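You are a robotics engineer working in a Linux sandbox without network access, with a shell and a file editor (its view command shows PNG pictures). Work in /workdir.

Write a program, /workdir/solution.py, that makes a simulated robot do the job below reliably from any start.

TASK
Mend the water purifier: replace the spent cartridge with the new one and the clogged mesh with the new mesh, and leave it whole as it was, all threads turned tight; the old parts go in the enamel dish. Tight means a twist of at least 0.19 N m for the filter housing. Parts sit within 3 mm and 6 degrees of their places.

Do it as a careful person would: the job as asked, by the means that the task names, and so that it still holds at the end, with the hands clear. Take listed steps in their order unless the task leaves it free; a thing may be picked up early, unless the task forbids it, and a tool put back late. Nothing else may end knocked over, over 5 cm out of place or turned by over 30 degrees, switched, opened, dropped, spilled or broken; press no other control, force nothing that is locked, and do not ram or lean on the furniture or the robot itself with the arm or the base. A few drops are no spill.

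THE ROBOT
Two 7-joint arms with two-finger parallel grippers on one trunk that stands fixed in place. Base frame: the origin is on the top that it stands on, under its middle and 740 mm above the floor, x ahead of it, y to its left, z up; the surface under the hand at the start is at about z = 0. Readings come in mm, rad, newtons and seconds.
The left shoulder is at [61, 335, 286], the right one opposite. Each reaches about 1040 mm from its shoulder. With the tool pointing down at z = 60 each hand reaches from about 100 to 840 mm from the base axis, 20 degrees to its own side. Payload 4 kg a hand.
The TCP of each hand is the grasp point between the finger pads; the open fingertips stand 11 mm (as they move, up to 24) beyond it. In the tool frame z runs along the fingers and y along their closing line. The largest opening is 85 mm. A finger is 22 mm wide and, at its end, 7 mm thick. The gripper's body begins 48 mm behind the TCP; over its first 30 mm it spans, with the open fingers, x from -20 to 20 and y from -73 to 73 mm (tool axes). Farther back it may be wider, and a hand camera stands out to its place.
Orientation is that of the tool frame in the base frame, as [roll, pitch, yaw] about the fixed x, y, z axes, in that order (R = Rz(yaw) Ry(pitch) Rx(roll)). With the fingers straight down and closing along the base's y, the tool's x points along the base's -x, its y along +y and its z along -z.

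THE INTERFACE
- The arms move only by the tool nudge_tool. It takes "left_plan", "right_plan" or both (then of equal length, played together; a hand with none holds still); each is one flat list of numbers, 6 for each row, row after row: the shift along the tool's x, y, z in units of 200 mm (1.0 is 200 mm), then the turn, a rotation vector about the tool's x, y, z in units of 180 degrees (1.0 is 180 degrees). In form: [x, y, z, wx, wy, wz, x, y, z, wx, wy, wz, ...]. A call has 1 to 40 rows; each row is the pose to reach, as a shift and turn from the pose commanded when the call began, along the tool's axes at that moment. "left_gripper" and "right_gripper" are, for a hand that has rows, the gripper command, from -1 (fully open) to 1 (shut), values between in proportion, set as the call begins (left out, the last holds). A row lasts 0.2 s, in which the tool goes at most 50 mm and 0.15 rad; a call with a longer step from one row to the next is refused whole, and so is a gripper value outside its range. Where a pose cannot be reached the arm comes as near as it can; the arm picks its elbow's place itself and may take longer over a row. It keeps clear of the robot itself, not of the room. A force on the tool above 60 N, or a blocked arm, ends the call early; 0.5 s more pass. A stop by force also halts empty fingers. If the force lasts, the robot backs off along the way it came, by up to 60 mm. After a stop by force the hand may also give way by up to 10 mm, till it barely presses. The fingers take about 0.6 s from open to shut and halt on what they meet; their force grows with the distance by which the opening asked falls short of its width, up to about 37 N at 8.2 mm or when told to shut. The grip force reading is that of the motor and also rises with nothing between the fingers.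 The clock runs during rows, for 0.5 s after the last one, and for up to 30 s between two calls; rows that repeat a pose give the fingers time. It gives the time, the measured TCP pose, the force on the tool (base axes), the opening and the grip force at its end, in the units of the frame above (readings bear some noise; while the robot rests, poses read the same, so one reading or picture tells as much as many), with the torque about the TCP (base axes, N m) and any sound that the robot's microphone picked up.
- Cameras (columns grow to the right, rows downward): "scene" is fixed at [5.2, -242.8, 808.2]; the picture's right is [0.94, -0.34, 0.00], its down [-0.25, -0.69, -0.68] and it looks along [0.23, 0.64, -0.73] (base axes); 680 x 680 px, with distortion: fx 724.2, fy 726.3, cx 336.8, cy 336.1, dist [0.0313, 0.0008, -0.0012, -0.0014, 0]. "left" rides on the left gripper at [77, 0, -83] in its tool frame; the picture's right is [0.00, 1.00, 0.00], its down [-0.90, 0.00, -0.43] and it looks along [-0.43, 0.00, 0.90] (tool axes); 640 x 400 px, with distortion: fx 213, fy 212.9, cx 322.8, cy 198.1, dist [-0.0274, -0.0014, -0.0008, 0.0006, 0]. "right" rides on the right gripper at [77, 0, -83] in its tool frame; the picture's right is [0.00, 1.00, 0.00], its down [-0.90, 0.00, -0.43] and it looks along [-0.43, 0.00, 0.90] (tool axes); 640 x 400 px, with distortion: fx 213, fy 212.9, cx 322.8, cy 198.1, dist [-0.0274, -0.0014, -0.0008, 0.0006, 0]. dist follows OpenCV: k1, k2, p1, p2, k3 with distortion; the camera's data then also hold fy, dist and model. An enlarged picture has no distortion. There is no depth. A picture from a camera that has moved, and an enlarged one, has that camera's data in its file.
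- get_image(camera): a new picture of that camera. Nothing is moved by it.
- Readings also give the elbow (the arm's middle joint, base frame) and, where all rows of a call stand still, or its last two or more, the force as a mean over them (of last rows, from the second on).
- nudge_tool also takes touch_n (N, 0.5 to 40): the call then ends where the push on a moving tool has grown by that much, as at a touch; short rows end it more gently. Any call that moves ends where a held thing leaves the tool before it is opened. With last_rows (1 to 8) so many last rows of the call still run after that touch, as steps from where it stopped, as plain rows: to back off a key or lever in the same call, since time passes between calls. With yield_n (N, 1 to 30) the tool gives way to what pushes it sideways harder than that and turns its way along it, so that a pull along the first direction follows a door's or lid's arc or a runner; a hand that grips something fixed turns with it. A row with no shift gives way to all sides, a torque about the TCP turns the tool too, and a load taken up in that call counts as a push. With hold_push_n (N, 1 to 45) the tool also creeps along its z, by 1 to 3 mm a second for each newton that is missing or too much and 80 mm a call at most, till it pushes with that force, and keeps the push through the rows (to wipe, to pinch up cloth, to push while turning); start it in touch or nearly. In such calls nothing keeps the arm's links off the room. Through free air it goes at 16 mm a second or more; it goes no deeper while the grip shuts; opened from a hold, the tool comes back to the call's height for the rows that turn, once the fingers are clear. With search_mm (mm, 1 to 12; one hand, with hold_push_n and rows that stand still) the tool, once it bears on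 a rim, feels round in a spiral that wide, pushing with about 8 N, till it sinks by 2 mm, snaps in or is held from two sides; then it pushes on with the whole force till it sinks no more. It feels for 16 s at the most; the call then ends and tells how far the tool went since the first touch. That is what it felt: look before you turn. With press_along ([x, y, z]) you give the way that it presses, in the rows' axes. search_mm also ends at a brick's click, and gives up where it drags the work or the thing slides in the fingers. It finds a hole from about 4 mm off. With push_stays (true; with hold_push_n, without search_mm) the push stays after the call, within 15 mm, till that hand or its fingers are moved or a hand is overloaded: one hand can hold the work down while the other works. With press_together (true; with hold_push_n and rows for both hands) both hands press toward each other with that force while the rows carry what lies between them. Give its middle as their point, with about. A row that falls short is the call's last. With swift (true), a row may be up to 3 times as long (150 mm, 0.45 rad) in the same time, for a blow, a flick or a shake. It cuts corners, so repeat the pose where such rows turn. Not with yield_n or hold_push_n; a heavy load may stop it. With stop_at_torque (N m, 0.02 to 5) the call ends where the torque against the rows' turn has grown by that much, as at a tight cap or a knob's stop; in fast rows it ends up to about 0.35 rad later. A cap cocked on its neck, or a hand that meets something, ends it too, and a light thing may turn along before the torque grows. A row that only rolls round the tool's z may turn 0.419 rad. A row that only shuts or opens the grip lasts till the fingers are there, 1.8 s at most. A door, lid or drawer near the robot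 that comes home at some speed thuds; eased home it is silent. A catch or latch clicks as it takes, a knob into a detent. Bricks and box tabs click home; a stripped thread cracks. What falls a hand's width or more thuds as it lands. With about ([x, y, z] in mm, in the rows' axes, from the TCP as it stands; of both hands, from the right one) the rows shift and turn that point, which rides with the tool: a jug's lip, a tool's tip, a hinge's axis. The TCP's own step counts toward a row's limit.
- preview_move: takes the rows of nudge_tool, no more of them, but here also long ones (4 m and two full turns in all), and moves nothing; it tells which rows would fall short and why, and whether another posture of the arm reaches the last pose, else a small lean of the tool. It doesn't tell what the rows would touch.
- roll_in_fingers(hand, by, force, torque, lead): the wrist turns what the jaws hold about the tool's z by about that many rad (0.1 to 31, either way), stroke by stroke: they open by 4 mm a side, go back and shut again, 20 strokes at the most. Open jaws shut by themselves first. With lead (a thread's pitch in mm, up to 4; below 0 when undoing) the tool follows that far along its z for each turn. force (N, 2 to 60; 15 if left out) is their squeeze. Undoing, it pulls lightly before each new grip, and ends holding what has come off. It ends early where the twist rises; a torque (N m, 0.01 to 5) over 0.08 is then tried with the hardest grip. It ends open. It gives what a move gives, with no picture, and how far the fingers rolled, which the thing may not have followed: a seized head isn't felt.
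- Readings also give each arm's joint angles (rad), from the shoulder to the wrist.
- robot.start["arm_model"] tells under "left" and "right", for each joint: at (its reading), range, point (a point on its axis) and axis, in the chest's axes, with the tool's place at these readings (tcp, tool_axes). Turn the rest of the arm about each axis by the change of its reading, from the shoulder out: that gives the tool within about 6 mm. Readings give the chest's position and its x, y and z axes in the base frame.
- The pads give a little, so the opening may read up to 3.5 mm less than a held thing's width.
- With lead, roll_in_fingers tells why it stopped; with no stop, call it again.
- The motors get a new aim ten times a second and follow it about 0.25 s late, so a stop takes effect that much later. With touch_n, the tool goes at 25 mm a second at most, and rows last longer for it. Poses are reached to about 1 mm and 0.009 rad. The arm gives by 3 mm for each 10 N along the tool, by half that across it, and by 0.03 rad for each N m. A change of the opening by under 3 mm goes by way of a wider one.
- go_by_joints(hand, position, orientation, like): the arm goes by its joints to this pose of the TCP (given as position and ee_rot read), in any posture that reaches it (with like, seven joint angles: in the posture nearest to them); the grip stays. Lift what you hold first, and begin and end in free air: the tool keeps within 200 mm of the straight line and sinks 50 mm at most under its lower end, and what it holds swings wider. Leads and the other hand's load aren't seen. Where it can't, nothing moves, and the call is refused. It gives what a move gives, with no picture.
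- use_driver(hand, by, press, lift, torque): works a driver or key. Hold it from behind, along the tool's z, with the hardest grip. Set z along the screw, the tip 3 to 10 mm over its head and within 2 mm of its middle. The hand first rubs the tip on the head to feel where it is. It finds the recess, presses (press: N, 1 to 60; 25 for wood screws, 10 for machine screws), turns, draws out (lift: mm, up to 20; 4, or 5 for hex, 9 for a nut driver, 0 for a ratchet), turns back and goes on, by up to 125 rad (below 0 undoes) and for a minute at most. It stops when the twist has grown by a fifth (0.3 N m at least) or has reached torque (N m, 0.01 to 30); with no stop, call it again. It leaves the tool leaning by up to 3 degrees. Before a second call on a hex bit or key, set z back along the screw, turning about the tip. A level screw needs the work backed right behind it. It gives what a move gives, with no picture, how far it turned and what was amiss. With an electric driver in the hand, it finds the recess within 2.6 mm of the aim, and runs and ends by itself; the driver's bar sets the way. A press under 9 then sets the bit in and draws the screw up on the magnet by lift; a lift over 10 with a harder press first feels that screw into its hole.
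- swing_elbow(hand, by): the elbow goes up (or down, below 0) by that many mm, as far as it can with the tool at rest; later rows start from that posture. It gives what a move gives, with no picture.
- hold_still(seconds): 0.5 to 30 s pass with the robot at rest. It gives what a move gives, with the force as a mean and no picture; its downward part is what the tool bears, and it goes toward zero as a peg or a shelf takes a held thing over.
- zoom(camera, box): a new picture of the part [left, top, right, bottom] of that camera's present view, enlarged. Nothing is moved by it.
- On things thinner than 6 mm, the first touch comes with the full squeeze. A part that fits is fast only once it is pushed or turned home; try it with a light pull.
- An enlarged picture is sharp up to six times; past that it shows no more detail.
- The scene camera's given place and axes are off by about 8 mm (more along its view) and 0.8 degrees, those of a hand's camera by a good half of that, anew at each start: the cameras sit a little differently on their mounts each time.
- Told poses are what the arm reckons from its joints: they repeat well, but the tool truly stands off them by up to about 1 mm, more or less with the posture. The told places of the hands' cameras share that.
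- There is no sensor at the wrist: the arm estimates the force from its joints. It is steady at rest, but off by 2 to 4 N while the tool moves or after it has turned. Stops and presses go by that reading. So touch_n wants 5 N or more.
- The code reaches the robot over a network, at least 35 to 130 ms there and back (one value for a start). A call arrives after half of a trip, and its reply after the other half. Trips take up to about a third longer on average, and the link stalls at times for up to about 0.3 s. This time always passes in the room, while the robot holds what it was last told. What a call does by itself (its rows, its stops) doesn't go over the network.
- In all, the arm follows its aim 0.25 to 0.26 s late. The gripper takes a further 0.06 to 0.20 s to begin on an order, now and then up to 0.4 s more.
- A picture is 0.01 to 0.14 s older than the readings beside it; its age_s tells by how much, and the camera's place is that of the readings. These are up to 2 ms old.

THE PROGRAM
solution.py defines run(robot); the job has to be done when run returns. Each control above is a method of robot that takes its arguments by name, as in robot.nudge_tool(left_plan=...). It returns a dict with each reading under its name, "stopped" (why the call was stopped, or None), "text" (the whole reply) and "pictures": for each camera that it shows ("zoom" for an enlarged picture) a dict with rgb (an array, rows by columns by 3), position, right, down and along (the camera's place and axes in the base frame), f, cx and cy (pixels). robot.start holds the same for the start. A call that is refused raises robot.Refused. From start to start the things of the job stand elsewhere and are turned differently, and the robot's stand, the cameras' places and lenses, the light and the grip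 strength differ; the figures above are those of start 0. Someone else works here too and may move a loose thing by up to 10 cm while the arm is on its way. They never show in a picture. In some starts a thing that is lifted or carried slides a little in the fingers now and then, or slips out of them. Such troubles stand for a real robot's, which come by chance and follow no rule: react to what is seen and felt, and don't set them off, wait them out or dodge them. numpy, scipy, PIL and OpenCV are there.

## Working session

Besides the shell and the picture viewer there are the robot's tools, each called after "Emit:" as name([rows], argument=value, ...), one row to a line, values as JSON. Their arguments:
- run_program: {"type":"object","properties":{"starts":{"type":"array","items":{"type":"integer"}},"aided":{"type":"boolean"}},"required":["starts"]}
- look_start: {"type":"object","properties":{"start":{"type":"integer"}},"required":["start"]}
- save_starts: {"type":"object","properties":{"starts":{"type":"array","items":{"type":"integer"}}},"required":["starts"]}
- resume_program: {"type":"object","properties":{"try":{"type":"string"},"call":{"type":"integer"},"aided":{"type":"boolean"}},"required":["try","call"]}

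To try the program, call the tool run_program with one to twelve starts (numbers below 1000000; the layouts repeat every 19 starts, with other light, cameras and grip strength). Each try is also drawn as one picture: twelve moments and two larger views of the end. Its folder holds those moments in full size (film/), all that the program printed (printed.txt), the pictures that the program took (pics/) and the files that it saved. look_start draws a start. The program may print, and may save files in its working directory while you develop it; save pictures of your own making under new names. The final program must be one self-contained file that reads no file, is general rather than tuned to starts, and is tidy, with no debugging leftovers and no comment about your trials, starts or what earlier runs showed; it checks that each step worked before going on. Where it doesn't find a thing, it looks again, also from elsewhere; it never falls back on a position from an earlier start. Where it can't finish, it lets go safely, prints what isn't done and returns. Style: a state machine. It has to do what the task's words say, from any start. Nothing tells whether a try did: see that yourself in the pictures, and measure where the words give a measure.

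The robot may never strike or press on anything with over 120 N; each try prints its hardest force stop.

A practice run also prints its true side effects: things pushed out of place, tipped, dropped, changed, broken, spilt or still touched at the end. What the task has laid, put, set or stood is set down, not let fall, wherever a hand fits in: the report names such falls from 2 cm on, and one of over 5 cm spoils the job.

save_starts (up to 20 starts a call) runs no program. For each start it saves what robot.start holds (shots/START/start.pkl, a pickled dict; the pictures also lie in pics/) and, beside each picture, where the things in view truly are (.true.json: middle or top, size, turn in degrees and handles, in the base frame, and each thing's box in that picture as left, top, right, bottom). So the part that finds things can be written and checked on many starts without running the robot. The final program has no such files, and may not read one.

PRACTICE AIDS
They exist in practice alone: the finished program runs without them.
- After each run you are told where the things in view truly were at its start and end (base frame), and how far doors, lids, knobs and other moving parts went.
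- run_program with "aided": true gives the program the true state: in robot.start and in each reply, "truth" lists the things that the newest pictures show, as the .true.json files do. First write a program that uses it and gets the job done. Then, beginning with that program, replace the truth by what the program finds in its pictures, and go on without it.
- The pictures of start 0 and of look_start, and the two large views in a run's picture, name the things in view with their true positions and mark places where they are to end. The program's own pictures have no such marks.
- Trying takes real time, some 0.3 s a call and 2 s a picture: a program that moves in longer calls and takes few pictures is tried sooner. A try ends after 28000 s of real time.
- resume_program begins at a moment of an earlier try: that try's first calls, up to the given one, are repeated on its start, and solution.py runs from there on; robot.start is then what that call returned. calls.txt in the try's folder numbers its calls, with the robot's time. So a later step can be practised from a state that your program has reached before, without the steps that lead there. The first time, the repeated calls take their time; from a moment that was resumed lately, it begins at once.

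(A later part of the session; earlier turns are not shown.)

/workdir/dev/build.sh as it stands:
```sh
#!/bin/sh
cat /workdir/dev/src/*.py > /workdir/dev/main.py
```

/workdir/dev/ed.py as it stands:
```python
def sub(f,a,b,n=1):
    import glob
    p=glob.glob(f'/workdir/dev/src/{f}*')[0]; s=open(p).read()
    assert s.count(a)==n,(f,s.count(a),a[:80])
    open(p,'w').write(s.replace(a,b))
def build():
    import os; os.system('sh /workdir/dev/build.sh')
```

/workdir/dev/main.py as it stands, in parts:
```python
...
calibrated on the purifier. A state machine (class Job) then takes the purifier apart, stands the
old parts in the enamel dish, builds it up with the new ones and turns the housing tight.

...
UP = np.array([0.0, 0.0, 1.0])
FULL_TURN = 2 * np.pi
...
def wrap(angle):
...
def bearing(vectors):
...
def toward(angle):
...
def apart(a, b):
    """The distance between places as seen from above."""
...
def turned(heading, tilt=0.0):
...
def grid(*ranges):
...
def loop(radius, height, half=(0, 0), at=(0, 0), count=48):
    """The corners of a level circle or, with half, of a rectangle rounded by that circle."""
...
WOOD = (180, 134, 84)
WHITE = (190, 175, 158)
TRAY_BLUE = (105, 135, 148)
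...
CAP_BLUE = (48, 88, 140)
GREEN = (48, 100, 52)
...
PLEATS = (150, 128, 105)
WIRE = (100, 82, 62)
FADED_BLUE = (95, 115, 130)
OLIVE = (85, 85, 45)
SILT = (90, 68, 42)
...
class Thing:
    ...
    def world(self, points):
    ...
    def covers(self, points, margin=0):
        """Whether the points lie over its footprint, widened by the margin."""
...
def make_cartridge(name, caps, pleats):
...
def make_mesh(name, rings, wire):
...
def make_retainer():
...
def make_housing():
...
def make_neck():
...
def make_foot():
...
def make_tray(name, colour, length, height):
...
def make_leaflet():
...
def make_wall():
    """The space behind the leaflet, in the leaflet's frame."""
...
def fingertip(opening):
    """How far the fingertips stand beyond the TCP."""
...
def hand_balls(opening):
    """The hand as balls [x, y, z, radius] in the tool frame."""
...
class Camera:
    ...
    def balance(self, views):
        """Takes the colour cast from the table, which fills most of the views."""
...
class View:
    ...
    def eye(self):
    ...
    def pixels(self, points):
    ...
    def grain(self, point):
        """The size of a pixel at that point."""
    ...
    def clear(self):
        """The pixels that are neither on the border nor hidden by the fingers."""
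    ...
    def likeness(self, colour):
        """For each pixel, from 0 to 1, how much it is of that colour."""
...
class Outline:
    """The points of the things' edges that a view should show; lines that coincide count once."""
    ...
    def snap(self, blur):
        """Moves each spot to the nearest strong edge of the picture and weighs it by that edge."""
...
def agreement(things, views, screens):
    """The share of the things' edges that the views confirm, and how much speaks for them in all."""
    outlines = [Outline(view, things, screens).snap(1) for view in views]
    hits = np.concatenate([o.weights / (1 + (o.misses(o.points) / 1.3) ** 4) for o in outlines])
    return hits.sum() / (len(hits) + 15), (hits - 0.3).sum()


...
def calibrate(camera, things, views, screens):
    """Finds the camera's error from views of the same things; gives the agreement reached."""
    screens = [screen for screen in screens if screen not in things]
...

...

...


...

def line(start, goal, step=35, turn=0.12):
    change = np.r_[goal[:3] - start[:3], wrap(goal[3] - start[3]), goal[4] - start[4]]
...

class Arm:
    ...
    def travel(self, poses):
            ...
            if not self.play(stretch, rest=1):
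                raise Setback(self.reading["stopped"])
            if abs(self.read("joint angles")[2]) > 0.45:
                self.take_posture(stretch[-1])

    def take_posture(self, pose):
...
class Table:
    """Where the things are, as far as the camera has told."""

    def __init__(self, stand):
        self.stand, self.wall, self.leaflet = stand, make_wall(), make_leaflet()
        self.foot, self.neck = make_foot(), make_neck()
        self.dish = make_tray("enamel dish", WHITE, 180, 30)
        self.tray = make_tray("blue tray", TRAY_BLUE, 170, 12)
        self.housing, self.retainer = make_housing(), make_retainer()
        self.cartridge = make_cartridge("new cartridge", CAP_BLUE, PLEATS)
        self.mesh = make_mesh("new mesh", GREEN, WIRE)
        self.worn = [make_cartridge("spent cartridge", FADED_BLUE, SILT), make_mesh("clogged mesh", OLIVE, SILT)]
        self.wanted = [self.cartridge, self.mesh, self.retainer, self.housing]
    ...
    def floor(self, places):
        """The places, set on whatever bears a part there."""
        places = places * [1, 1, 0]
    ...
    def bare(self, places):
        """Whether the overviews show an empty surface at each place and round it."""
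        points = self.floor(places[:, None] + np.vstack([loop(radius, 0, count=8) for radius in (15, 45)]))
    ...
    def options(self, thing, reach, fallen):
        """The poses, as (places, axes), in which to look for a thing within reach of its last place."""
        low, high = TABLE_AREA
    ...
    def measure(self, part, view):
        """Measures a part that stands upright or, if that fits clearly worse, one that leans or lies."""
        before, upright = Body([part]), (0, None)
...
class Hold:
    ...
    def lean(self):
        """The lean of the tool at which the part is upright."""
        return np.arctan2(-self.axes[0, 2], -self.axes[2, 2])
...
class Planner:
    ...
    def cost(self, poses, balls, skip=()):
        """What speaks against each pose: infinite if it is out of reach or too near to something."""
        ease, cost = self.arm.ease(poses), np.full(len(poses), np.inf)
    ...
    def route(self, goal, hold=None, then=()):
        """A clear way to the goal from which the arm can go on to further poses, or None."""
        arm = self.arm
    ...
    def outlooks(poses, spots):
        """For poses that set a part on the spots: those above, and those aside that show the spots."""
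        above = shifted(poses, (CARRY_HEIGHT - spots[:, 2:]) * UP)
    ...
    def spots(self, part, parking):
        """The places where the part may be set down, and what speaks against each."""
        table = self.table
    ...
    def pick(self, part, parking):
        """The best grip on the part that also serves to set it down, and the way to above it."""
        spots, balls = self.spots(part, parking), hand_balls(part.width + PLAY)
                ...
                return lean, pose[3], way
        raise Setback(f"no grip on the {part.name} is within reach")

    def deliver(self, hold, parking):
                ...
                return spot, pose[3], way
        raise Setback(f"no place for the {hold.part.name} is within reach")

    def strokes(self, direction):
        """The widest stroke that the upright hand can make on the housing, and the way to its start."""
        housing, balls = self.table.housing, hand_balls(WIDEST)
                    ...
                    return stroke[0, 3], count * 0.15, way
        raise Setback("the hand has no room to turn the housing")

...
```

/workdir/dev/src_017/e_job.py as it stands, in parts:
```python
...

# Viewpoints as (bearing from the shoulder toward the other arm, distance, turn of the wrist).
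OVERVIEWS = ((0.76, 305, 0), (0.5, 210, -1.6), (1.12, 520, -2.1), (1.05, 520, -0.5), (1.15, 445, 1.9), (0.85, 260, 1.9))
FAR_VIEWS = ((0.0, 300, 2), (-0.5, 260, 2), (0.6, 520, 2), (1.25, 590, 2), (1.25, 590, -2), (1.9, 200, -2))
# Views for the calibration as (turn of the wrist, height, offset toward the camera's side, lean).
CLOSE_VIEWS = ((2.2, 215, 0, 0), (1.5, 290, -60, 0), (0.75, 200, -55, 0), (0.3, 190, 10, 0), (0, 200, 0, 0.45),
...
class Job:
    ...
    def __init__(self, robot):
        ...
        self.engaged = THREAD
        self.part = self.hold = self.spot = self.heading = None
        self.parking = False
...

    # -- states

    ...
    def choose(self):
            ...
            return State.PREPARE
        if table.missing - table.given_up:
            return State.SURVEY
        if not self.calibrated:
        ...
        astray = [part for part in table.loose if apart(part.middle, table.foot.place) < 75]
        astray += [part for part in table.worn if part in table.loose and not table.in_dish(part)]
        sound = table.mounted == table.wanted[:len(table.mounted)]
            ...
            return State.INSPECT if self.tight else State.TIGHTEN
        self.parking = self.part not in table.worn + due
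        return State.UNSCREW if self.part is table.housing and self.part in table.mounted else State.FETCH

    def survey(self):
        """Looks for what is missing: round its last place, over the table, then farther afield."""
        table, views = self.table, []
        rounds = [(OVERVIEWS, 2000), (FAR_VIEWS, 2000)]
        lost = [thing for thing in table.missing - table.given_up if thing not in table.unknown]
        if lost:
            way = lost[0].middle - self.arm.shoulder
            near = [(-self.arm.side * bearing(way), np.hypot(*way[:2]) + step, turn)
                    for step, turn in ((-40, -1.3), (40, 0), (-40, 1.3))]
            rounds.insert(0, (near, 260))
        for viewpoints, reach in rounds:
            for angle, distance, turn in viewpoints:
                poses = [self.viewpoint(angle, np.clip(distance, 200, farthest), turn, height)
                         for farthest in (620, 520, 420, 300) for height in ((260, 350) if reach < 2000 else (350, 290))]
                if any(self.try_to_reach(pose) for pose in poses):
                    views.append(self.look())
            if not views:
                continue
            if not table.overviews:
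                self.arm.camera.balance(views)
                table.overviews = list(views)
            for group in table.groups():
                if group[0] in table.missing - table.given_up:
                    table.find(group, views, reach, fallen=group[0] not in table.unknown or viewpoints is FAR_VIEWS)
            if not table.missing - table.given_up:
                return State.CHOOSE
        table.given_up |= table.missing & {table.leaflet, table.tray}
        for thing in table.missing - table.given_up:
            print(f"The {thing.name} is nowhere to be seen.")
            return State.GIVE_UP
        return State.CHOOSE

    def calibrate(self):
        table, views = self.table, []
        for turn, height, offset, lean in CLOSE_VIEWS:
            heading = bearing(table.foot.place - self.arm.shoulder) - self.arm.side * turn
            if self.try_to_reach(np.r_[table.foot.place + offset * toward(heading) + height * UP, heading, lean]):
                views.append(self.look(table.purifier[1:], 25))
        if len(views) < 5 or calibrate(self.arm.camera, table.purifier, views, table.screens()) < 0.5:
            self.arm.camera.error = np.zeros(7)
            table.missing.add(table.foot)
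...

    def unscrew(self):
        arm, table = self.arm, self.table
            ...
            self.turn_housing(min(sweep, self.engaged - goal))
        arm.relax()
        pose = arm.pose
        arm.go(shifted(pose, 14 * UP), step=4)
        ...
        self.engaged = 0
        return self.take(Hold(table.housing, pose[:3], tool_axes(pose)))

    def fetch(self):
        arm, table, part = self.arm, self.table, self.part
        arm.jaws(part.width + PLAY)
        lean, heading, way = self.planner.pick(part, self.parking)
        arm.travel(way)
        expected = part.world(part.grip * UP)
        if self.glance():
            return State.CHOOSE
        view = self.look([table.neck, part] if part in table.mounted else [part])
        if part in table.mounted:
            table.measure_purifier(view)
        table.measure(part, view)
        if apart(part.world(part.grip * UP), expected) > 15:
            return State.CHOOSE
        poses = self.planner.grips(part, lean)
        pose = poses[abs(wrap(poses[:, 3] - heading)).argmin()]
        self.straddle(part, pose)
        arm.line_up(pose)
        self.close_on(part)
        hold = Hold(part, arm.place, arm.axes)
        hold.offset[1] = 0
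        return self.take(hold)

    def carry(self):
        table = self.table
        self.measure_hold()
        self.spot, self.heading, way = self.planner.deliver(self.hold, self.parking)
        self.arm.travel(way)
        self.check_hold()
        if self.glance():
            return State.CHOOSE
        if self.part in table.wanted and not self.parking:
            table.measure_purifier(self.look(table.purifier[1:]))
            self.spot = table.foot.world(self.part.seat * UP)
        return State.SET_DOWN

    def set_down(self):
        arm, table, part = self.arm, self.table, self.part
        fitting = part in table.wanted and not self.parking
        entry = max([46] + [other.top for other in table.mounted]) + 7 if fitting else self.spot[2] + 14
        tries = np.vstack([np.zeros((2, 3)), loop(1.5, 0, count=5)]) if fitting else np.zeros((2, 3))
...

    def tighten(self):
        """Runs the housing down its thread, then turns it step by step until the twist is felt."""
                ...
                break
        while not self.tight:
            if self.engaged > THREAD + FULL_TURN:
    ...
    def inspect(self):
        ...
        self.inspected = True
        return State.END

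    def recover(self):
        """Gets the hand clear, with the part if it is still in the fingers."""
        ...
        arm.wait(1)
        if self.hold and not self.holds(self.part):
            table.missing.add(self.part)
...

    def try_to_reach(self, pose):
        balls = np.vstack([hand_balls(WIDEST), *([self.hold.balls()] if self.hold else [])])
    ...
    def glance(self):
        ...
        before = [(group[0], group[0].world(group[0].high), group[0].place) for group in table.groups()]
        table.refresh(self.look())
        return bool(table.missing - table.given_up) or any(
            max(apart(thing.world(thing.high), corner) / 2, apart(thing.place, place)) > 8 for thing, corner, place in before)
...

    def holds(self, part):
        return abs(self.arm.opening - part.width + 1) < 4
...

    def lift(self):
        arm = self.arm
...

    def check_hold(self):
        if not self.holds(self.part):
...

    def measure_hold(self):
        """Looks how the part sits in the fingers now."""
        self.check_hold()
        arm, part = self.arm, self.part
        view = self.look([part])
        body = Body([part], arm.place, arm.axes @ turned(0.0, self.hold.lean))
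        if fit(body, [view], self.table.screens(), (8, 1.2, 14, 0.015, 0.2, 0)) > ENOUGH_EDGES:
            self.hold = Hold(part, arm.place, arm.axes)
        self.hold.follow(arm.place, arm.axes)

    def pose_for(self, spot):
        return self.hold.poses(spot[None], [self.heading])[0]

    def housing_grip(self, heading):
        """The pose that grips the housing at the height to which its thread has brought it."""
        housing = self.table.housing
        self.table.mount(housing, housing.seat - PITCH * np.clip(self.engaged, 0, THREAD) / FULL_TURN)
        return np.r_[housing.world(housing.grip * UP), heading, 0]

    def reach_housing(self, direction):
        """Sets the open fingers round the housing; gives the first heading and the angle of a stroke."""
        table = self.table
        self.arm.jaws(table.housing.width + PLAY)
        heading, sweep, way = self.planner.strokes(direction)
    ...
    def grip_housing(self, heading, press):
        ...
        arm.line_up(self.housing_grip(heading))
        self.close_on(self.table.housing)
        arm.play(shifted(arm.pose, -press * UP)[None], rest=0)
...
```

```bash
cd /workdir/dev; cat > src/d_room.py <<'E'
# ---------------------------------------------------------------- the table and what is on it

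SHUT_HEIGHT = 30
ENOUGH_EDGES = 0.37
ENOUGH_COLOUR = 0.15
TABLE_AREA = np.array([[-120, -620], [700, 620]])


class Table:
    """Where the things are, as far as the camera has told.

    An unknown thing has not been seen yet, a missing one has to be looked for, and a confirmed
    one has just been found where it was thought to be.
    """

    def __init__(self, stand):
        self.stand, self.wall, self.leaflet = stand, make_wall(), make_leaflet()
        self.foot, self.neck = make_foot(), make_neck()
        self.dish = make_tray("enamel dish", WHITE, 180, 30)
        self.tray = make_tray("blue tray", TRAY_BLUE, 170, 12)
        self.housing, self.retainer = make_housing(), make_retainer()
        self.cartridge = make_cartridge("new cartridge", CAP_BLUE, PLEATS)
        self.mesh = make_mesh("new mesh", GREEN, WIRE)
        self.worn = [make_cartridge("spent cartridge", FADED_BLUE, SILT), make_mesh("clogged mesh", OLIVE, SILT)]
        self.wanted = [self.cartridge, self.mesh, self.retainer, self.housing]
        self.mounted, self.held, self.overviews = [], None, []
        for part in (*self.worn, self.retainer):
            self.mount(part, part.seat)
        self.mount(self.housing, SHUT_HEIGHT)
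        self.unknown = {group[0] for group in self.groups()}
        self.missing, self.confirmed = {self.foot, self.leaflet}, set()

    def mount(self, part, height):
        part.place, part.axes = self.foot.world(height * UP), self.foot.axes
        if part not in self.mounted:
            self.mounted.append(part)

    def unmount(self, part):
        if part in self.mounted:
            self.mounted.remove(part)

    def miss(self, thing):
        self.unmount(thing)
        self.missing.add(thing)
        raise Setback(f"the {thing.name} is not where it was")

    @property
    def purifier(self):
        return [self.foot, self.neck, *self.mounted]

    @property
    def loose(self):
        return [part for part in self.wanted + self.worn if part not in self.mounted and part is not self.held]

    def groups(self):
        return [self.purifier] + [[thing] for thing in (self.leaflet, self.dish, self.tray, *self.loose)]

    def located(self, thing):
        return thing not in self.unknown and thing not in self.missing

    def screens(self, skip=()):
        things = [thing for group in self.groups() if self.located(group[0]) for thing in group]
        return [thing for thing in (self.stand, *things, self.held) if thing and thing not in skip]

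    def gap(self, points, skip=()):
        things = [thing for group in self.groups() if group[0] not in self.unknown for thing in group]
        things += [self.stand] + [self.wall] * (self.leaflet in things)
        return np.min([thing.gap(points) for thing in things if thing not in skip], 0)

    def floor(self, places):
        """The places, set on whatever bears a part there."""
        places = places * [1, 1, 0]
        for thing, height, margin in ((self.tray, 4, -3), (self.dish, 4, -3), (self.foot, 30, -8)):
            if self.located(thing):
                places[..., 2] = np.where(thing.covers(places, margin), height, places[..., 2])
        return places

    def in_dish(self, part):
        return part in self.loose and self.dish.covers(part.world(part.corners), 3).all() and part.middle[2] < 65

    def bare(self, places):
        """Whether the overviews show an empty surface at each place and round it."""
        points = self.floor(places[:, None] + np.vstack([loop(radius, 0, count=8) for radius in (15, 45)]))
        shown = [view.likeness(colour)[view.pixels(points)] for view in self.overviews for colour in (WOOD, TRAY_BLUE)]
        return (np.max(shown, 0) > 0.6).all(1)

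    def options(self, thing, reach, fallen):
        """The poses, as (places, axes), in which to look for a thing within reach of its last place."""
        low, high = TABLE_AREA
        if thing not in self.unknown:
            low, high = np.maximum(low, thing.middle[:2] - reach), np.minimum(high, thing.middle[:2] + reach)
        step = 4.5 if isinstance(thing, Part) else 14 if thing is self.leaflet else 9
        places = grid(np.arange(low[0], high[0], step), np.arange(low[1], high[1], step), 0)
        yaws = np.arange(24) * FULL_TURN / 24
        if not isinstance(thing, Part):
            for other in filter(self.located, (self.foot, self.leaflet, self.dish, self.tray)):
                places = places[~other.covers(places, 25)]
            return [(places, turned(yaw)) for yaw in (yaws[:12] if thing in (self.dish, self.tray) else yaws)]
        places, girth = self.floor(places), min(thing.radius, thing.height / 2)
        places = places[self.gap(places + girth * UP, self.missing) > girth - 12]
        if not fallen:
            return [(places, np.eye(3))]
        places = np.vstack([places, self.foot.world(grid(0, 0, np.arange(30, 145, 4)))])
        attitudes = [turned(yaw, tilt) for tilt in thing.rests for yaw in (yaws if 0 < tilt < np.pi else [0.0])]
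        return [(places - thing.sole(axes), axes) for axes in attitudes]

    def find(self, views, reach=np.inf, fallen=False, least_edges=ENOUGH_EDGES):
        """Looks in the views for the missing things."""
        for group in self.groups():
            first, before, middle = group[0], Body(group), group[0].middle
            if first in self.missing:
                edges, colours = search(
                    group, views, self.screens(), self.options(first, reach, fallen), fallen and isinstance(first, Part))
                if edges < least_edges or colours < ENOUGH_COLOUR:
                    before.put(np.zeros(6))
                    continue
                if fallen and apart(first.middle, middle) < 8:
                    self.confirmed.add(first)
                self.missing.discard(first)
                self.unknown.discard(first)

    def refresh(self, views):
        """Follows up the things that wide views show well, and notes those that are gone."""
        for group in self.groups():
            first, body, screens = group[0], Body(group, group[0].middle), self.screens(group)
            if not self.located(first) or first in self.confirmed:
                continue
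            good = [view for view in views if view.grain(first.middle) < 2 and Outline(view, group, screens).share > 0.55]
            if good and fit(body, good, screens, (3, 3, 0, 0, 0, 0.03)) < (ENOUGH_EDGES if first in self.loose else 0.5):
                body.put(np.zeros(6))
                self.missing.add(first)

    def measure_purifier(self, view):
        """Measures where the purifier stands, and checks that its topmost part is still on it."""
        body, top = Body(self.purifier), self.mounted[-1:]
        if fit(body, [view], self.screens(), (6, 6, 0, 0, 0, 0.01)) < ENOUGH_EDGES:
            body.put(np.zeros(6))
            self.miss(top[0] if top and self.foot in self.confirmed else self.foot)
        if top and agreement(top, [view], self.screens(top))[0] < 0.28:
            self.miss(top[0])

    def measure(self, part, view):
        """Measures a part that stands upright or, if that fits clearly worse, one that leans or lies."""
        before, results = Body([part]), []
        if abs(part.axes[2, 2]) > 0.98:
            axes = np.diag([1, np.sign(part.axes[2, 2]), np.sign(part.axes[2, 2])])
            part.place, part.axes = part.middle - axes[:, 2] * part.height / 2, axes
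            span = (7, 7, 0.5 if part in self.mounted else 4, 0, 0, 0)
            results.append((fit(Body([part]), [view], self.screens(), span), 0.1, Body([part])))
        if not results or results[0][0] < 0.6:
            before.put(np.zeros(6))
            body = Body([part], part.middle, part.axes)
            results.append((fit(body, [view], self.screens(), (7, 7, 7, 0.15, 0.15, 0)), 0, Body([part])))
        quality, _, best = max(results, key=lambda result: result[0] + result[1])
        (before if quality < ENOUGH_EDGES else best).put(np.zeros(6))
        if quality < ENOUGH_EDGES:
            self.miss(part)


# ---------------------------------------------------------------- planning

CARRY_HEIGHT = 158
LEANS = np.arange(-12, 13) * 0.25
MOST_LEAN = 1.6
HEADINGS = np.arange(32) * FULL_TURN / 32
PLAY = 17
PALM = grid((-28, 0, 28), (-15, 15), -46)

# A grip's lean is that of the tool when the part in it is upright. A delivery is final if its spot
# is where the part belongs, and its tilt is the part's when it is let go.
Grip = namedtuple("Grip", "cost handle lean pose")
Delivery = namedtuple("Delivery", "cost final spot tilt pose")


class Hold:
    """How a part sits in the fingers: its width there, and its origin and axes in the tool frame."""

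    def __init__(self, part, width, place, axes):
        self.part, self.width = part, width
        self.offset, self.axes = axes.T @ (part.place - place), axes.T @ part.axes
        if part.reversible and self.height < part.height / 5:
            self.offset, self.axes = self.offset + part.height * self.axes[:, 2], self.axes * [1, -1, -1]

    @property
    def height(self):
        """How far up the part the TCP is."""
        return -self.offset @ self.axes[:, 2]

    @property
    def lean(self):
        """The lean of the tool at which the part is upright."""
        return np.arctan2(-self.axes[0, 2], -self.axes[2, 2])

    @property
    def suits_fitting(self):
        """Whether the fingers are out of the way, and the camera sees the part from the side."""
        return self.height > self.part.handle.height - 10 and -0.35 < self.lean < 1.15

    def follow(self, place, axes):
        self.part.place, self.part.axes = place + axes @ self.offset, axes @ self.axes

    def poses(self, spots, headings, tilt):
        """The poses of the tool that set the part on the spots with that tilt."""
        poses = np.c_[spots, headings, np.full(len(spots), wrap(self.lean + tilt))]
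        return shifted(poses, -tool_axes(poses) @ self.offset - turned(poses[:, 3]) @ self.part.sole(turned(0.0, tilt)))

    def balls(self):
        heights = np.linspace(0, self.part.height, 7)
        skin = np.vstack([loop(self.part.radius, height, count=12) for height in heights])
        return np.c_[skin @ self.axes.T + self.offset, np.zeros(len(skin))]


class Planner:
    """Chooses poses and ways that are within reach, clear of the things, and not yet tried in vain."""

    def __init__(self, arm, table):
        self.arm, self.table, self.tried = arm, table, []

    def clearance(self, poses, balls, skip=()):
        points = poses[:, None, :3] + balls[:, :3] @ np.swapaxes(tool_axes(poses), 1, 2)
        over_floor = points[..., 2] - self.table.floor(points)[..., 2] - balls[:, 3]
        return np.minimum(self.table.gap(points, skip) - balls[:, 3], 3 * over_floor).min(1)

    def cost(self, poses, balls, skip=()):
        """What speaks against each pose: infinite if it is out of reach or too near to something."""
        ease, cost = self.arm.ease(poses), np.full(len(poses), np.inf)
        good = (ease > 0) & (abs(poses[:, 4]) < MOST_LEAN)
        if good.any():
            room = np.minimum(self.clearance(poses[good], balls, skip), 35)
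            cost[good] = np.where(room > 3, 2 * (1 - room / 35) ** 2, np.inf)
        for tried in self.tried:
            cost += 2 * (apart(poses, tried) / 30 + abs(wrap(poses - tried)[:, 3:]) @ [2, 3] < 1)
        return cost + (1 - ease) ** 2 + 0.02 * self.arm.posture(poses)[:, 6] ** 2 + 0.75 * poses[:, 4] ** 2

    def route(self, goal, hold=None, then=()):
        """A clear way to the goal from which the arm can go on to further poses, or None."""
        arm = self.arm
        arm.sync()
        balls = hand_balls(arm.opening)
        if hold:
            balls = np.vstack([balls, hold.balls()])
        start = arm.pose
        needed = min(15, self.clearance(np.array([start, goal]), balls).min() - 2)
        for height in [0, *np.arange(max(start[2], goal[2]), 400, 40)]:
            up, over = raised(start, height), raised(goal, height)
            legs = [arm.swing(up, over)]
            if up[2] > start[2]:
                legs = [line(start, up), up] + legs
            if over[2] > goal[2]:
                legs = legs + [over, line(over, goal)]
            way = np.vstack(legs)
            if arm.ease(way).min() > min(0, arm.ease(start)) - 0.1 and self.clearance(way, balls).min() > needed \
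                    and arm.can_follow(np.vstack([way, *then])):
                return way
        return None

    def grip_poses(self, part, handle, lean):
        """The poses that take the part by the handle so that it is upright when the tool has that lean."""
        axis, tip = part.axes[:, 2], fingertip(handle.width)
        headings = np.r_[HEADINGS, bearing(axis), bearing(axis) + np.pi]
        headings = headings[abs(toward(headings + np.pi / 2) @ axis) < 0.02]
        leans = wrap(lean + np.arctan2(toward(headings) @ axis, axis[2]))
        poses = np.c_[np.tile(part.world(handle.height * UP), (len(leans), 1)), headings, leans]

        def overreach(height, angle):
            return tip + (11 * abs(np.sin(angle)) - height) / np.maximum(np.cos(angle), 0.01)

        over_floor = poses[:, 2] - self.table.floor(poses[:, :3])[:, 2] - 4
        back = np.maximum(overreach(over_floor, leans), max(overreach(handle.height - handle.ledge, lean), 0))
        from_below = np.isfinite(handle.ledge) and np.cos(lean) < 0
        return shifted(poses, -back[:, None] * tool_axes(poses)[..., 2])[(back < tip + 0.5) & (not from_below)]

    @staticmethod
    def over(poses, part):
        return raised(poses, max(CARRY_HEIGHT + 22, part.top + 50))

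    @staticmethod
    def outlooks(poses, spots):
        """For poses that set a part on the spots: those above, and those aside that show the spots."""
        above = shifted(poses, (CARRY_HEIGHT - spots[:, 2:]) * UP)
        return above, shifted(above, -np.clip(55 - 130 * poses[:, 4:], 0, 80) * toward(poses[:, 3]))

    def spots(self, part, final):
        """The places where the part may be set down, and what speaks against each."""
        table = self.table
        if not final:
            spots = table.floor(table.foot.place + grid(np.arange(-360, 361, 18), np.arange(-360, 361, 18), 0))
            spots = spots[table.bare(spots) & ~table.dish.covers(spots) & (spots[:, 0] > 60) & (spots[:, 2] < 10)]
            cost = apart(spots, table.foot.place) / 300 + np.maximum(1 - table.gap(spots + 90 * UP, [part]) / 110, 0) * 3
            poses = np.c_[spots + (part.handle.height + 10) * UP, bearing(spots - self.arm.shoulder), np.zeros(len(spots))]
            for stage in (poses, *self.outlooks(poses, spots)):
                cost += np.where(self.arm.ease(stage) > 0, (1 - self.arm.ease(stage)) / 2, 9)
            for other in table.loose:
                cost += (other is not part) * np.maximum(1 - apart(spots, other.middle) / 170, 0) * 3
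        elif part in table.worn:
            local = grid((-52, -40, -25, 0, 25, 40, 52), (-36, -18, 0, 18, 36), 0)
            spots = table.floor(table.dish.world(local))
            cost = apart(abs(local), np.array([40, 0])) / 30 - apart(spots, self.arm.shoulder) / 400
        else:
            return table.foot.world(part.seat * UP)[None], np.zeros(1)
        room = np.min([table.gap(spots + height * UP, [part]) for height in (6, 25, 70)], 0) - part.radius
        cost, best = cost + np.maximum(1 - room / 30, 0), []
        for i in np.argsort(cost):
            if len(best) < 16 and room[i] > 10 and (apart(spots[best], spots[i]) > (15 if final else 30)).all():
                best.append(i)
        return spots[best], cost[best] - cost[best].min(initial=np.inf)

    def deliveries(self, hold, targets):
        """The ways to set the part down on the targets {final: (spots, costs)}, the better kinds first."""
        part, table = hold.part, self.table
        tilts = {*part.rests, *[0.5, 1.0] * bool(part.height < part.radius)} - {np.pi}
        tilts = sorted(tilts | {-tilt for tilt in tilts}, key=lambda tilt: (abs(tilt), tilt))
        balls = hand_balls(hold.width + PLAY)
        for final, (places, place_costs) in targets.items():
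            fitting = final and part in table.wanted
            which, headings = grid(np.arange(len(places)), HEADINGS).T
            spots, skip = places[which.astype(int)], [part] + table.mounted * fitting
            for tilt in [0] * bool(hold.suits_fitting) if fitting else tilts:
                poses = hold.poses(spots, headings, tilt)
                costs = [self.cost(stage, balls, skip) for stage in (poses, *self.outlooks(poses, spots))]
                if tilt:
                    costs.append(self.cost(shifted(poses, 8 * UP), hold.balls(), skip))
                if abs(tilt) > 1.5 and not final:
                    costs.append(self.cost(np.c_[poses[:, :4], np.full(len(poses), 0.7 * np.sign(tilt))], balls, skip))
                cost = place_costs[which.astype(int)] + np.max(costs, 0) + (abs(tilt) / 3 if final else 4 + 2 * abs(tilt))
                for i in np.argsort(cost)[:min(np.isfinite(cost).sum(), 25)]:
                    yield Delivery(cost[i], final, spots[i], tilt, poses[i])

    def targets(self, part, due):
        return {final: self.spots(part, final) for final in ([True, False] if due else [False])}

    def pick(self, part, due):
        """The best grip on the part that also serves to set it down, and the way to above it."""
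        skip = [part] + self.table.mounted * bool(apart(part.middle, self.table.foot.place) < 15)
        kinds, targets, grips = [], self.targets(part, due), []
        for rank, handle in enumerate(part.handles[:1] if part in self.table.mounted else part.handles):
            balls = hand_balls(handle.width + PLAY)
            for lean in LEANS:
                poses = self.grip_poses(part, handle, lean)
                if len(poses) and part.gap(poses[0, :3] + PALM @ tool_axes(poses[0]).T).min() > 2:
                    free = skip[:1] if rank else skip
                    cost = rank / 2 + np.maximum(self.cost(poses, balls, free), self.cost(self.over(poses, part), balls, free))
                    kinds += [Grip(cost, handle, lean, poses)] * bool(np.isfinite(cost).any())
        for costs, handle, lean, poses in sorted(kinds, key=lambda kind: kind.cost.min()):
            if sum(grip.cost < costs.min() + 1 for grip in grips) > 12:
                break
            hold = Hold(part, handle.width, poses[0, :3], tool_axes(poses[0]))
            onward = next(self.deliveries(hold, targets), None)
            if onward:
                grips += [Grip(cost + onward.cost + max(-lean, 0) / 4, handle, lean, pose)
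                          for cost, pose in zip(costs, poses) if np.isfinite(cost)]
        for grip in sorted(grips, key=lambda grip: grip.cost)[:40]:
            way = self.route(self.over(grip.pose, part), then=[grip.pose])
            if way is not None:
                return grip, way
        if part in self.table.loose:
            self.table.missing.add(part)
        raise Setback(f"no grip on the {part.name} is within reach")

    def deliver(self, hold, due):
        """The best delivery of the held part, and the way to a pose that shows its spot."""
        for delivery in self.deliveries(hold, self.targets(hold.part, due)):
            above, aside = self.outlooks(delivery.pose[None], delivery.spot[None])
            way = self.route(aside[0], hold, then=[above, delivery.pose])
            if way is not None:
                return delivery, way
        raise Setback(f"no place for the {hold.part.name} is within reach")

    def strokes(self, direction):
        """The widest stroke that the upright hand can make on the housing, and the way to its start."""
        housing, balls = self.table.housing, hand_balls(WIDEST)
        turns = np.arange(-16, 17) * 0.15
        poses = grid(*housing.world(housing.handle.height * UP), bearing(housing.place - self.arm.shoulder) + turns, 0)
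        free = (self.clearance(poses, balls, self.table.mounted) > 12) & (self.arm.ease(poses) > 0)
        for count in (26, 22, 18, 14, 10, 7):
            starts = [i for i in range(len(turns) - count) if free[i:i + count + 1].all()]
            for i in sorted(starts, key=lambda i: abs(turns[i] + turns[i + count]))[::3]:
                stroke = poses[i:i + count + 1][::direction]
                way = self.route(self.over(stroke[0], housing), then=stroke)
                if way is not None:
                    return stroke[0, 3], count * 0.15, way
        raise Setback("the hand has no room to turn the housing")


E
cat > /tmp/e.py <<'E'
from ed import *
s=open('src/e_job.py').read()
def block(a,b,new):
    global s
    i=s.index(a); j=s.index(b,i); s=s[:i]+new+s[j:]
block('TIGHT = ','# Viewpoints','''FIRM, TIGHT = 0.38, 0.55
MOST_SETBACKS = 25
MOST_STEPS = 300

''')
s=s.replace('''# Views for the calibration''','''# Views round a place as (bearing from it, counted from the way out from the shoulder, turn of the wrist).
NEAR_VIEWS = ((3.1, 1.3), (1.6, 0), (-1.6, 0), (0, -1.3))
# Views for the calibration''')
block('        self.part = self.hold = self.spot','    # -- states','''        self.part = self.hold = self.delivery = self.heading = None
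        self.due, self.stowed, self.vain_surveys = False, set(), 0

    def run(self):
        state, steps, setbacks = State.PREPARE, 0, 0
        while state is not State.END:
            steps += 1
            if steps > MOST_STEPS or setbacks > MOST_SETBACKS:
                state = State.GIVE_UP
            try:
                state = getattr(self, state.name.lower())()
            except (Setback, self.robot.Refused) as trouble:
                print(f"{state.name}: {trouble}")
                setbacks += 1
                state = State.END if state is State.GIVE_UP else State.RECOVER
        undone = self.undone()
        print("Not done: " + "; ".join(undone) if undone else "The purifier is mended.")

    def undone(self):
        table = self.table
        left = [f"the {part.name} is not in the dish" for part in table.worn if not self.is_stowed(part)]
        left += [f"the {part.name} is not fitted" for part in table.wanted if part not in table.mounted]
        if not self.tight:
            left.append("the housing has not been turned tight")
        return left if left or self.inspected else ["the result has not been checked"]

    def is_stowed(self, part):
        return part in self.stowed and self.table.located(part) and self.table.in_dish(part)

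''')
s=s.replace('''        if table.missing - table.given_up:
            return State.SURVEY''','''        if table.missing:
            return State.SURVEY''')
s=s.replace('if part in table.loose and not table.in_dish(part)]','if part in table.loose and not self.is_stowed(part)]')
s=s.replace('self.parking = self.part not in table.worn + due','self.due = self.part in table.worn + due')
block('    def survey(self):','    def unscrew','''    def survey(self):
        """Looks for what is missing: round its last place, over the table, then farther afield."""
        table, views = self.table, []
        lost = [group[0] for group in table.groups() if group[0] in table.missing - table.unknown]
        if not self.calibrated:
            table.overviews = self.look_from(OVERVIEWS, (350 - 20 * self.vain_surveys, 290))
            self.arm.camera.balance(table.overviews)
            table.find(table.overviews, least_edges=0.22)
            table.wall.place, table.wall.axes = table.leaflet.place, table.leaflet.axes
        elif lost:
            views = self.look_from(self.viewpoints_round(lost[0].middle), (270, 350))
            table.refresh(views)
            table.find(views, 250, fallen=True)
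        for viewpoints in (OVERVIEWS, FAR_VIEWS):
            if self.calibrated and table.missing:
                views += self.look_from(viewpoints, (350, 290))
                table.find(views, fallen=True)
        if self.calibrated:
            table.missing -= {table.leaflet, table.tray}
        self.vain_surveys = self.vain_surveys + 1 if table.missing else 0
        if self.vain_surveys < 3:
            return State.CHOOSE
        print("Nowhere to be seen: " + ", ".join(sorted(thing.name for thing in table.missing)))
        return State.GIVE_UP

    def calibrate(self):
        """Calibrates the camera on the purifier, and then finds all things in the overviews."""
        table, views = self.table, []
        for turn, height, offset, lean in CLOSE_VIEWS:
            heading = bearing(table.foot.place - self.arm.shoulder) - self.arm.side * turn
            if self.try_to_reach(np.r_[table.foot.place + offset * toward(heading) + height * UP, heading, lean]):
                views.append(self.look(table.purifier[1:], 25))
        if len(views) < 5 or calibrate(self.arm.camera, table.purifier, views, table.screens()) < 0.45:
            self.arm.camera.error = np.zeros(7)
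            table.miss(table.foot)
        self.calibrated = True
        table.missing = {table.foot, table.leaflet} | table.unknown
        table.find(table.overviews, 30)
        return State.CHOOSE

''')
s=s.replace('Hold(table.housing, pose[:3], tool_axes(pose))','Hold(table.housing, table.housing.handle.width, pose[:3], tool_axes(pose))')
block('    def fetch(self):','    def tighten','''    def fetch(self):
        arm, table, part = self.arm, self.table, self.part
        grip, way = self.planner.pick(part, self.due)
        arm.travel(way)
        arm.jaws(grip.handle.width + PLAY)
        if self.glance():
            return State.CHOOSE
        view = self.look([table.neck, part] if part in table.mounted else [part])
        if part in table.mounted:
            table.measure_purifier(view)
        table.measure(part, view)
        poses = self.planner.grip_poses(part, grip.handle, grip.lean)
        poses = poses[unlike(poses, grip.pose) < 1]
        if not len(poses):
            raise Setback(f"the {part.name} needs another grip than it seemed")
        pose = poses[unlike(poses, grip.pose).argmin()]
        self.planner.tried.append(pose)
        self.straddle(part, pose)
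        arm.line_up(pose)
        self.close_on(part, grip.handle.width)
        hold = Hold(part, grip.handle.width, arm.place, arm.axes)
        hold.offset[1] = 0
        return self.take(hold)

    def carry(self):
        table = self.table
        self.measure_hold()
        self.delivery, way = self.planner.deliver(self.hold, self.due)
        self.arm.travel(way)
        self.measure_hold()
        if self.glance():
            return State.CHOOSE
        if self.delivery.final and self.part in table.wanted:
            table.measure_purifier(self.look(table.purifier[1:]))
            self.delivery = self.delivery._replace(spot=table.foot.world(self.part.seat * UP))
        return State.SET_DOWN

    def set_down(self):
        """Feels the part down onto its spot, lets go and looks how it stands."""
        arm, table, part, spot = self.arm, self.table, self.part, self.delivery.spot
        fitting = self.delivery.final and part in table.wanted
        entry = max([46] + [other.top for other in table.mounted]) + 7 if fitting else spot[2] + 14
        tries = np.vstack([np.zeros((2, 3)), loop(1.5, 0, count=5)]) if fitting else np.zeros((2, 3))
        self.planner.tried.append(self.delivery.pose)
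        arm.go(self.pose_for(spot, CARRY_HEIGHT))
        arm.go(self.pose_for(spot, entry))
        self.measure_hold()
        for offset in tries:
            arm.line_up(self.pose_for(spot + offset, entry - 3), self.hold.offset)
            pose = self.pose_for(spot + offset, spot[2])
            arm.feel(shifted(pose, -8 * UP), 2.5, pose[2] + 2)
            self.measure_hold()
            if part.bottom < spot[2] + (2.5 if fitting else 5):
                break
            entry = part.bottom + 7
            arm.go(shifted(arm.pose, 6 * UP))
        else:
            table.missing.add(table.dish if self.delivery.final and not fitting else table.foot)
            raise Setback(f"the {part.name} does not go down")
        self.let_go()
        if self.delivery.final:
            self.stowed.add(part)
        if self.delivery.tilt:
            table.missing.add(part)
            return State.CHOOSE
        table.measure(part, self.look([part]))
        if fitting:
            if apart(part.place, spot) > 4 or part.place[2] > spot[2] + 3 or part.axes[2, 2] < 0.997:
                raise Setback(f"the {part.name} is not in its seat")
            table.mount(part, part.seat)
        self.planner.tried.clear()
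        table.confirmed.clear()
        return State.CHOOSE

''')
block('        while not self.tight:','        arm.relax()\n        arm.jaws(WIDEST)','''        firm_steps = 0
        while not self.tight:
            if self.engaged > THREAD + FULL_TURN:
                self.engaged = 0
                table.unmount(table.housing)
                raise Setback("the thread does not take")
            self.grip_housing(heading, 4)
            slack = arm.read("wrist_torque")[2]
            for _ in range(int(sweep / 0.1)):
                self.turn_housing(-0.1, step=0.04)
                lag = Rotation.from_matrix(arm.axes @ arm.aim_axes.T).as_rotvec()[2]
                twist = 0.7 * lag / WRIST_GIVE + 0.3 * (arm.read("wrist_torque")[2] - slack)
                firm_steps = firm_steps + 1 if twist > FIRM else max(firm_steps - 1, 0)
                self.tight = twist > TIGHT or firm_steps > 3
                if self.tight:
                    break
''')
s=s.replace('''        if self.hold and not self.holds(self.part):''','''        if self.hold and not self.holds(self.hold.width):''')
block('            try:\n                self.spot, self.heading, way','        return State.END\n\n    # -- steps','''            try:
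                self.delivery, way = self.planner.deliver(self.hold, due=False)
                arm.travel(way)
                arm.go(self.pose_for(self.delivery.spot, CARRY_HEIGHT))
            except Setback as trouble:
                print(f"The {self.part.name} is set down where it is: {trouble}")
            arm.feel(arm.pose * [1, 1, 0, 1, 1], 4, 0)
            self.let_go()
''')
s=s.replace('''    def try_to_reach(self, pose):''','''    def viewpoints_round(self, place):
        way = place - self.arm.shoulder
        ways = [(way + 120 * toward(bearing(way) + angle), turn) for angle, turn in NEAR_VIEWS]
        return [(-self.arm.side * bearing(way), max(np.hypot(*way[:2]), 210), turn) for way, turn in ways]

    def look_from(self, viewpoints, heights):
        """Takes a wide view from each viewpoint, or from as near to it as the hand can get."""
        views = []
        for angle, distance, turn in viewpoints:
            if any(self.try_to_reach(self.viewpoint(angle, nearer, turn, height))
                   for nearer in np.arange(distance, 199, -70) for height in heights):
                views.append(self.look())
        return views or [self.look()]

    def try_to_reach(self, pose):''')
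s=s.replace('table.refresh(self.look())','table.refresh([self.look()])').replace('bool(table.missing - table.given_up)','bool(table.missing)')
block('    def holds(self, part):','    def lift','''    def holds(self, width):
        return abs(self.arm.opening - width + 1) < 4

    def close_on(self, part, width):
        self.arm.jaws(0)
        if not self.holds(width):
            raise Setback(f"the fingers missed the {part.name}")

    def take(self, hold):
        self.hold, self.table.held = hold, hold.part
        self.table.unmount(hold.part)
        self.stowed.discard(hold.part)
        self.lift()
        return State.CARRY

    def let_go(self):
        self.arm.jaws(self.hold.width + PLAY)
        self.hold = self.table.held = None
        self.arm.go(self.planner.over(self.arm.pose, self.part))

''')
block('    def check_hold','    def housing_grip','''    def measure_hold(self):
        """Looks how the part sits in the fingers now."""
        arm, part = self.arm, self.part
        if not self.holds(self.hold.width):
            raise Setback(f"the {part.name} has slipped out")
        view = self.look([part])
        body = Body([part], arm.place, arm.axes @ turned(0.0, self.hold.lean))
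        if fit(body, [view], self.table.screens(), (8, 1.2, 14, 0.015, 0.2, 0)) > ENOUGH_EDGES:
            self.hold = Hold(part, self.hold.width, arm.place, arm.axes)
        self.hold.follow(arm.place, arm.axes)

    def pose_for(self, spot, height):
        """The pose that holds the part at that height over the spot, in the way that was planned."""
        planned = self.delivery.pose
        pose = self.hold.poses(np.array([[*spot[:2], height]]), planned[3:4], self.delivery.tilt)[0]
        if abs(pose[4] - planned[4]) > 0.25:
            raise Setback(f"the {self.part.name} has turned in the fingers")
        return pose

''')
s=s.replace('housing.world(housing.grip * UP)','housing.world(housing.handle.height * UP)').replace('table.housing.width','table.housing.handle.width').replace('self.close_on(self.table.housing)','self.close_on(self.table.housing, self.table.housing.handle.width)')
open('src/e_job.py','w').write(s)
sub('c_','''def line(start''','''def unlike(poses, pose):
    """How much the poses differ from that one, apart from their height: under 1 is much the same."""
    return apart(poses, pose) / 25 + abs(wrap(poses[:, 3:] - pose[3:])) @ [1.5, 2.5]


def line(start''')
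sub('d_','(apart(poses, tried) / 30 + abs(wrap(poses - tried)[:, 3:]) @ [2, 3] < 1)','(unlike(poses, tried) < 1)')
sub('c_','''                raise Setback(self.reading["stopped"])
            if abs(self.read("joint angles")[2]) > 0.45:''','''                raise Setback(self.reading["stopped"])
            if np.linalg.norm(self.read("wrist_force")) > 20:
                raise Setback("the arm has met something")
            if abs(self.read("joint angles")[2]) > 0.45:''')
sub('b_','''gives the agreement reached."""''','''gives the worst view's agreement."""''')
sub('b_','''        outlines = [Outline(view, things, screens).snap(1) for view in views]
    return agreement(things, views, screens)[0]''','''        outlines = [Outline(view, things, screens).snap(1) for view in views]
    return min(agreement(things, [view], screens)[0] for view in views)''')
build()
E
python - < /tmp/e.py; python -c "import main"; grep -n 'given_up\|\.parking\|self\.spot\b\|part\.width\|part\.grip\|obstacles\|check_hold' main.py
```

```text
(no output)
```

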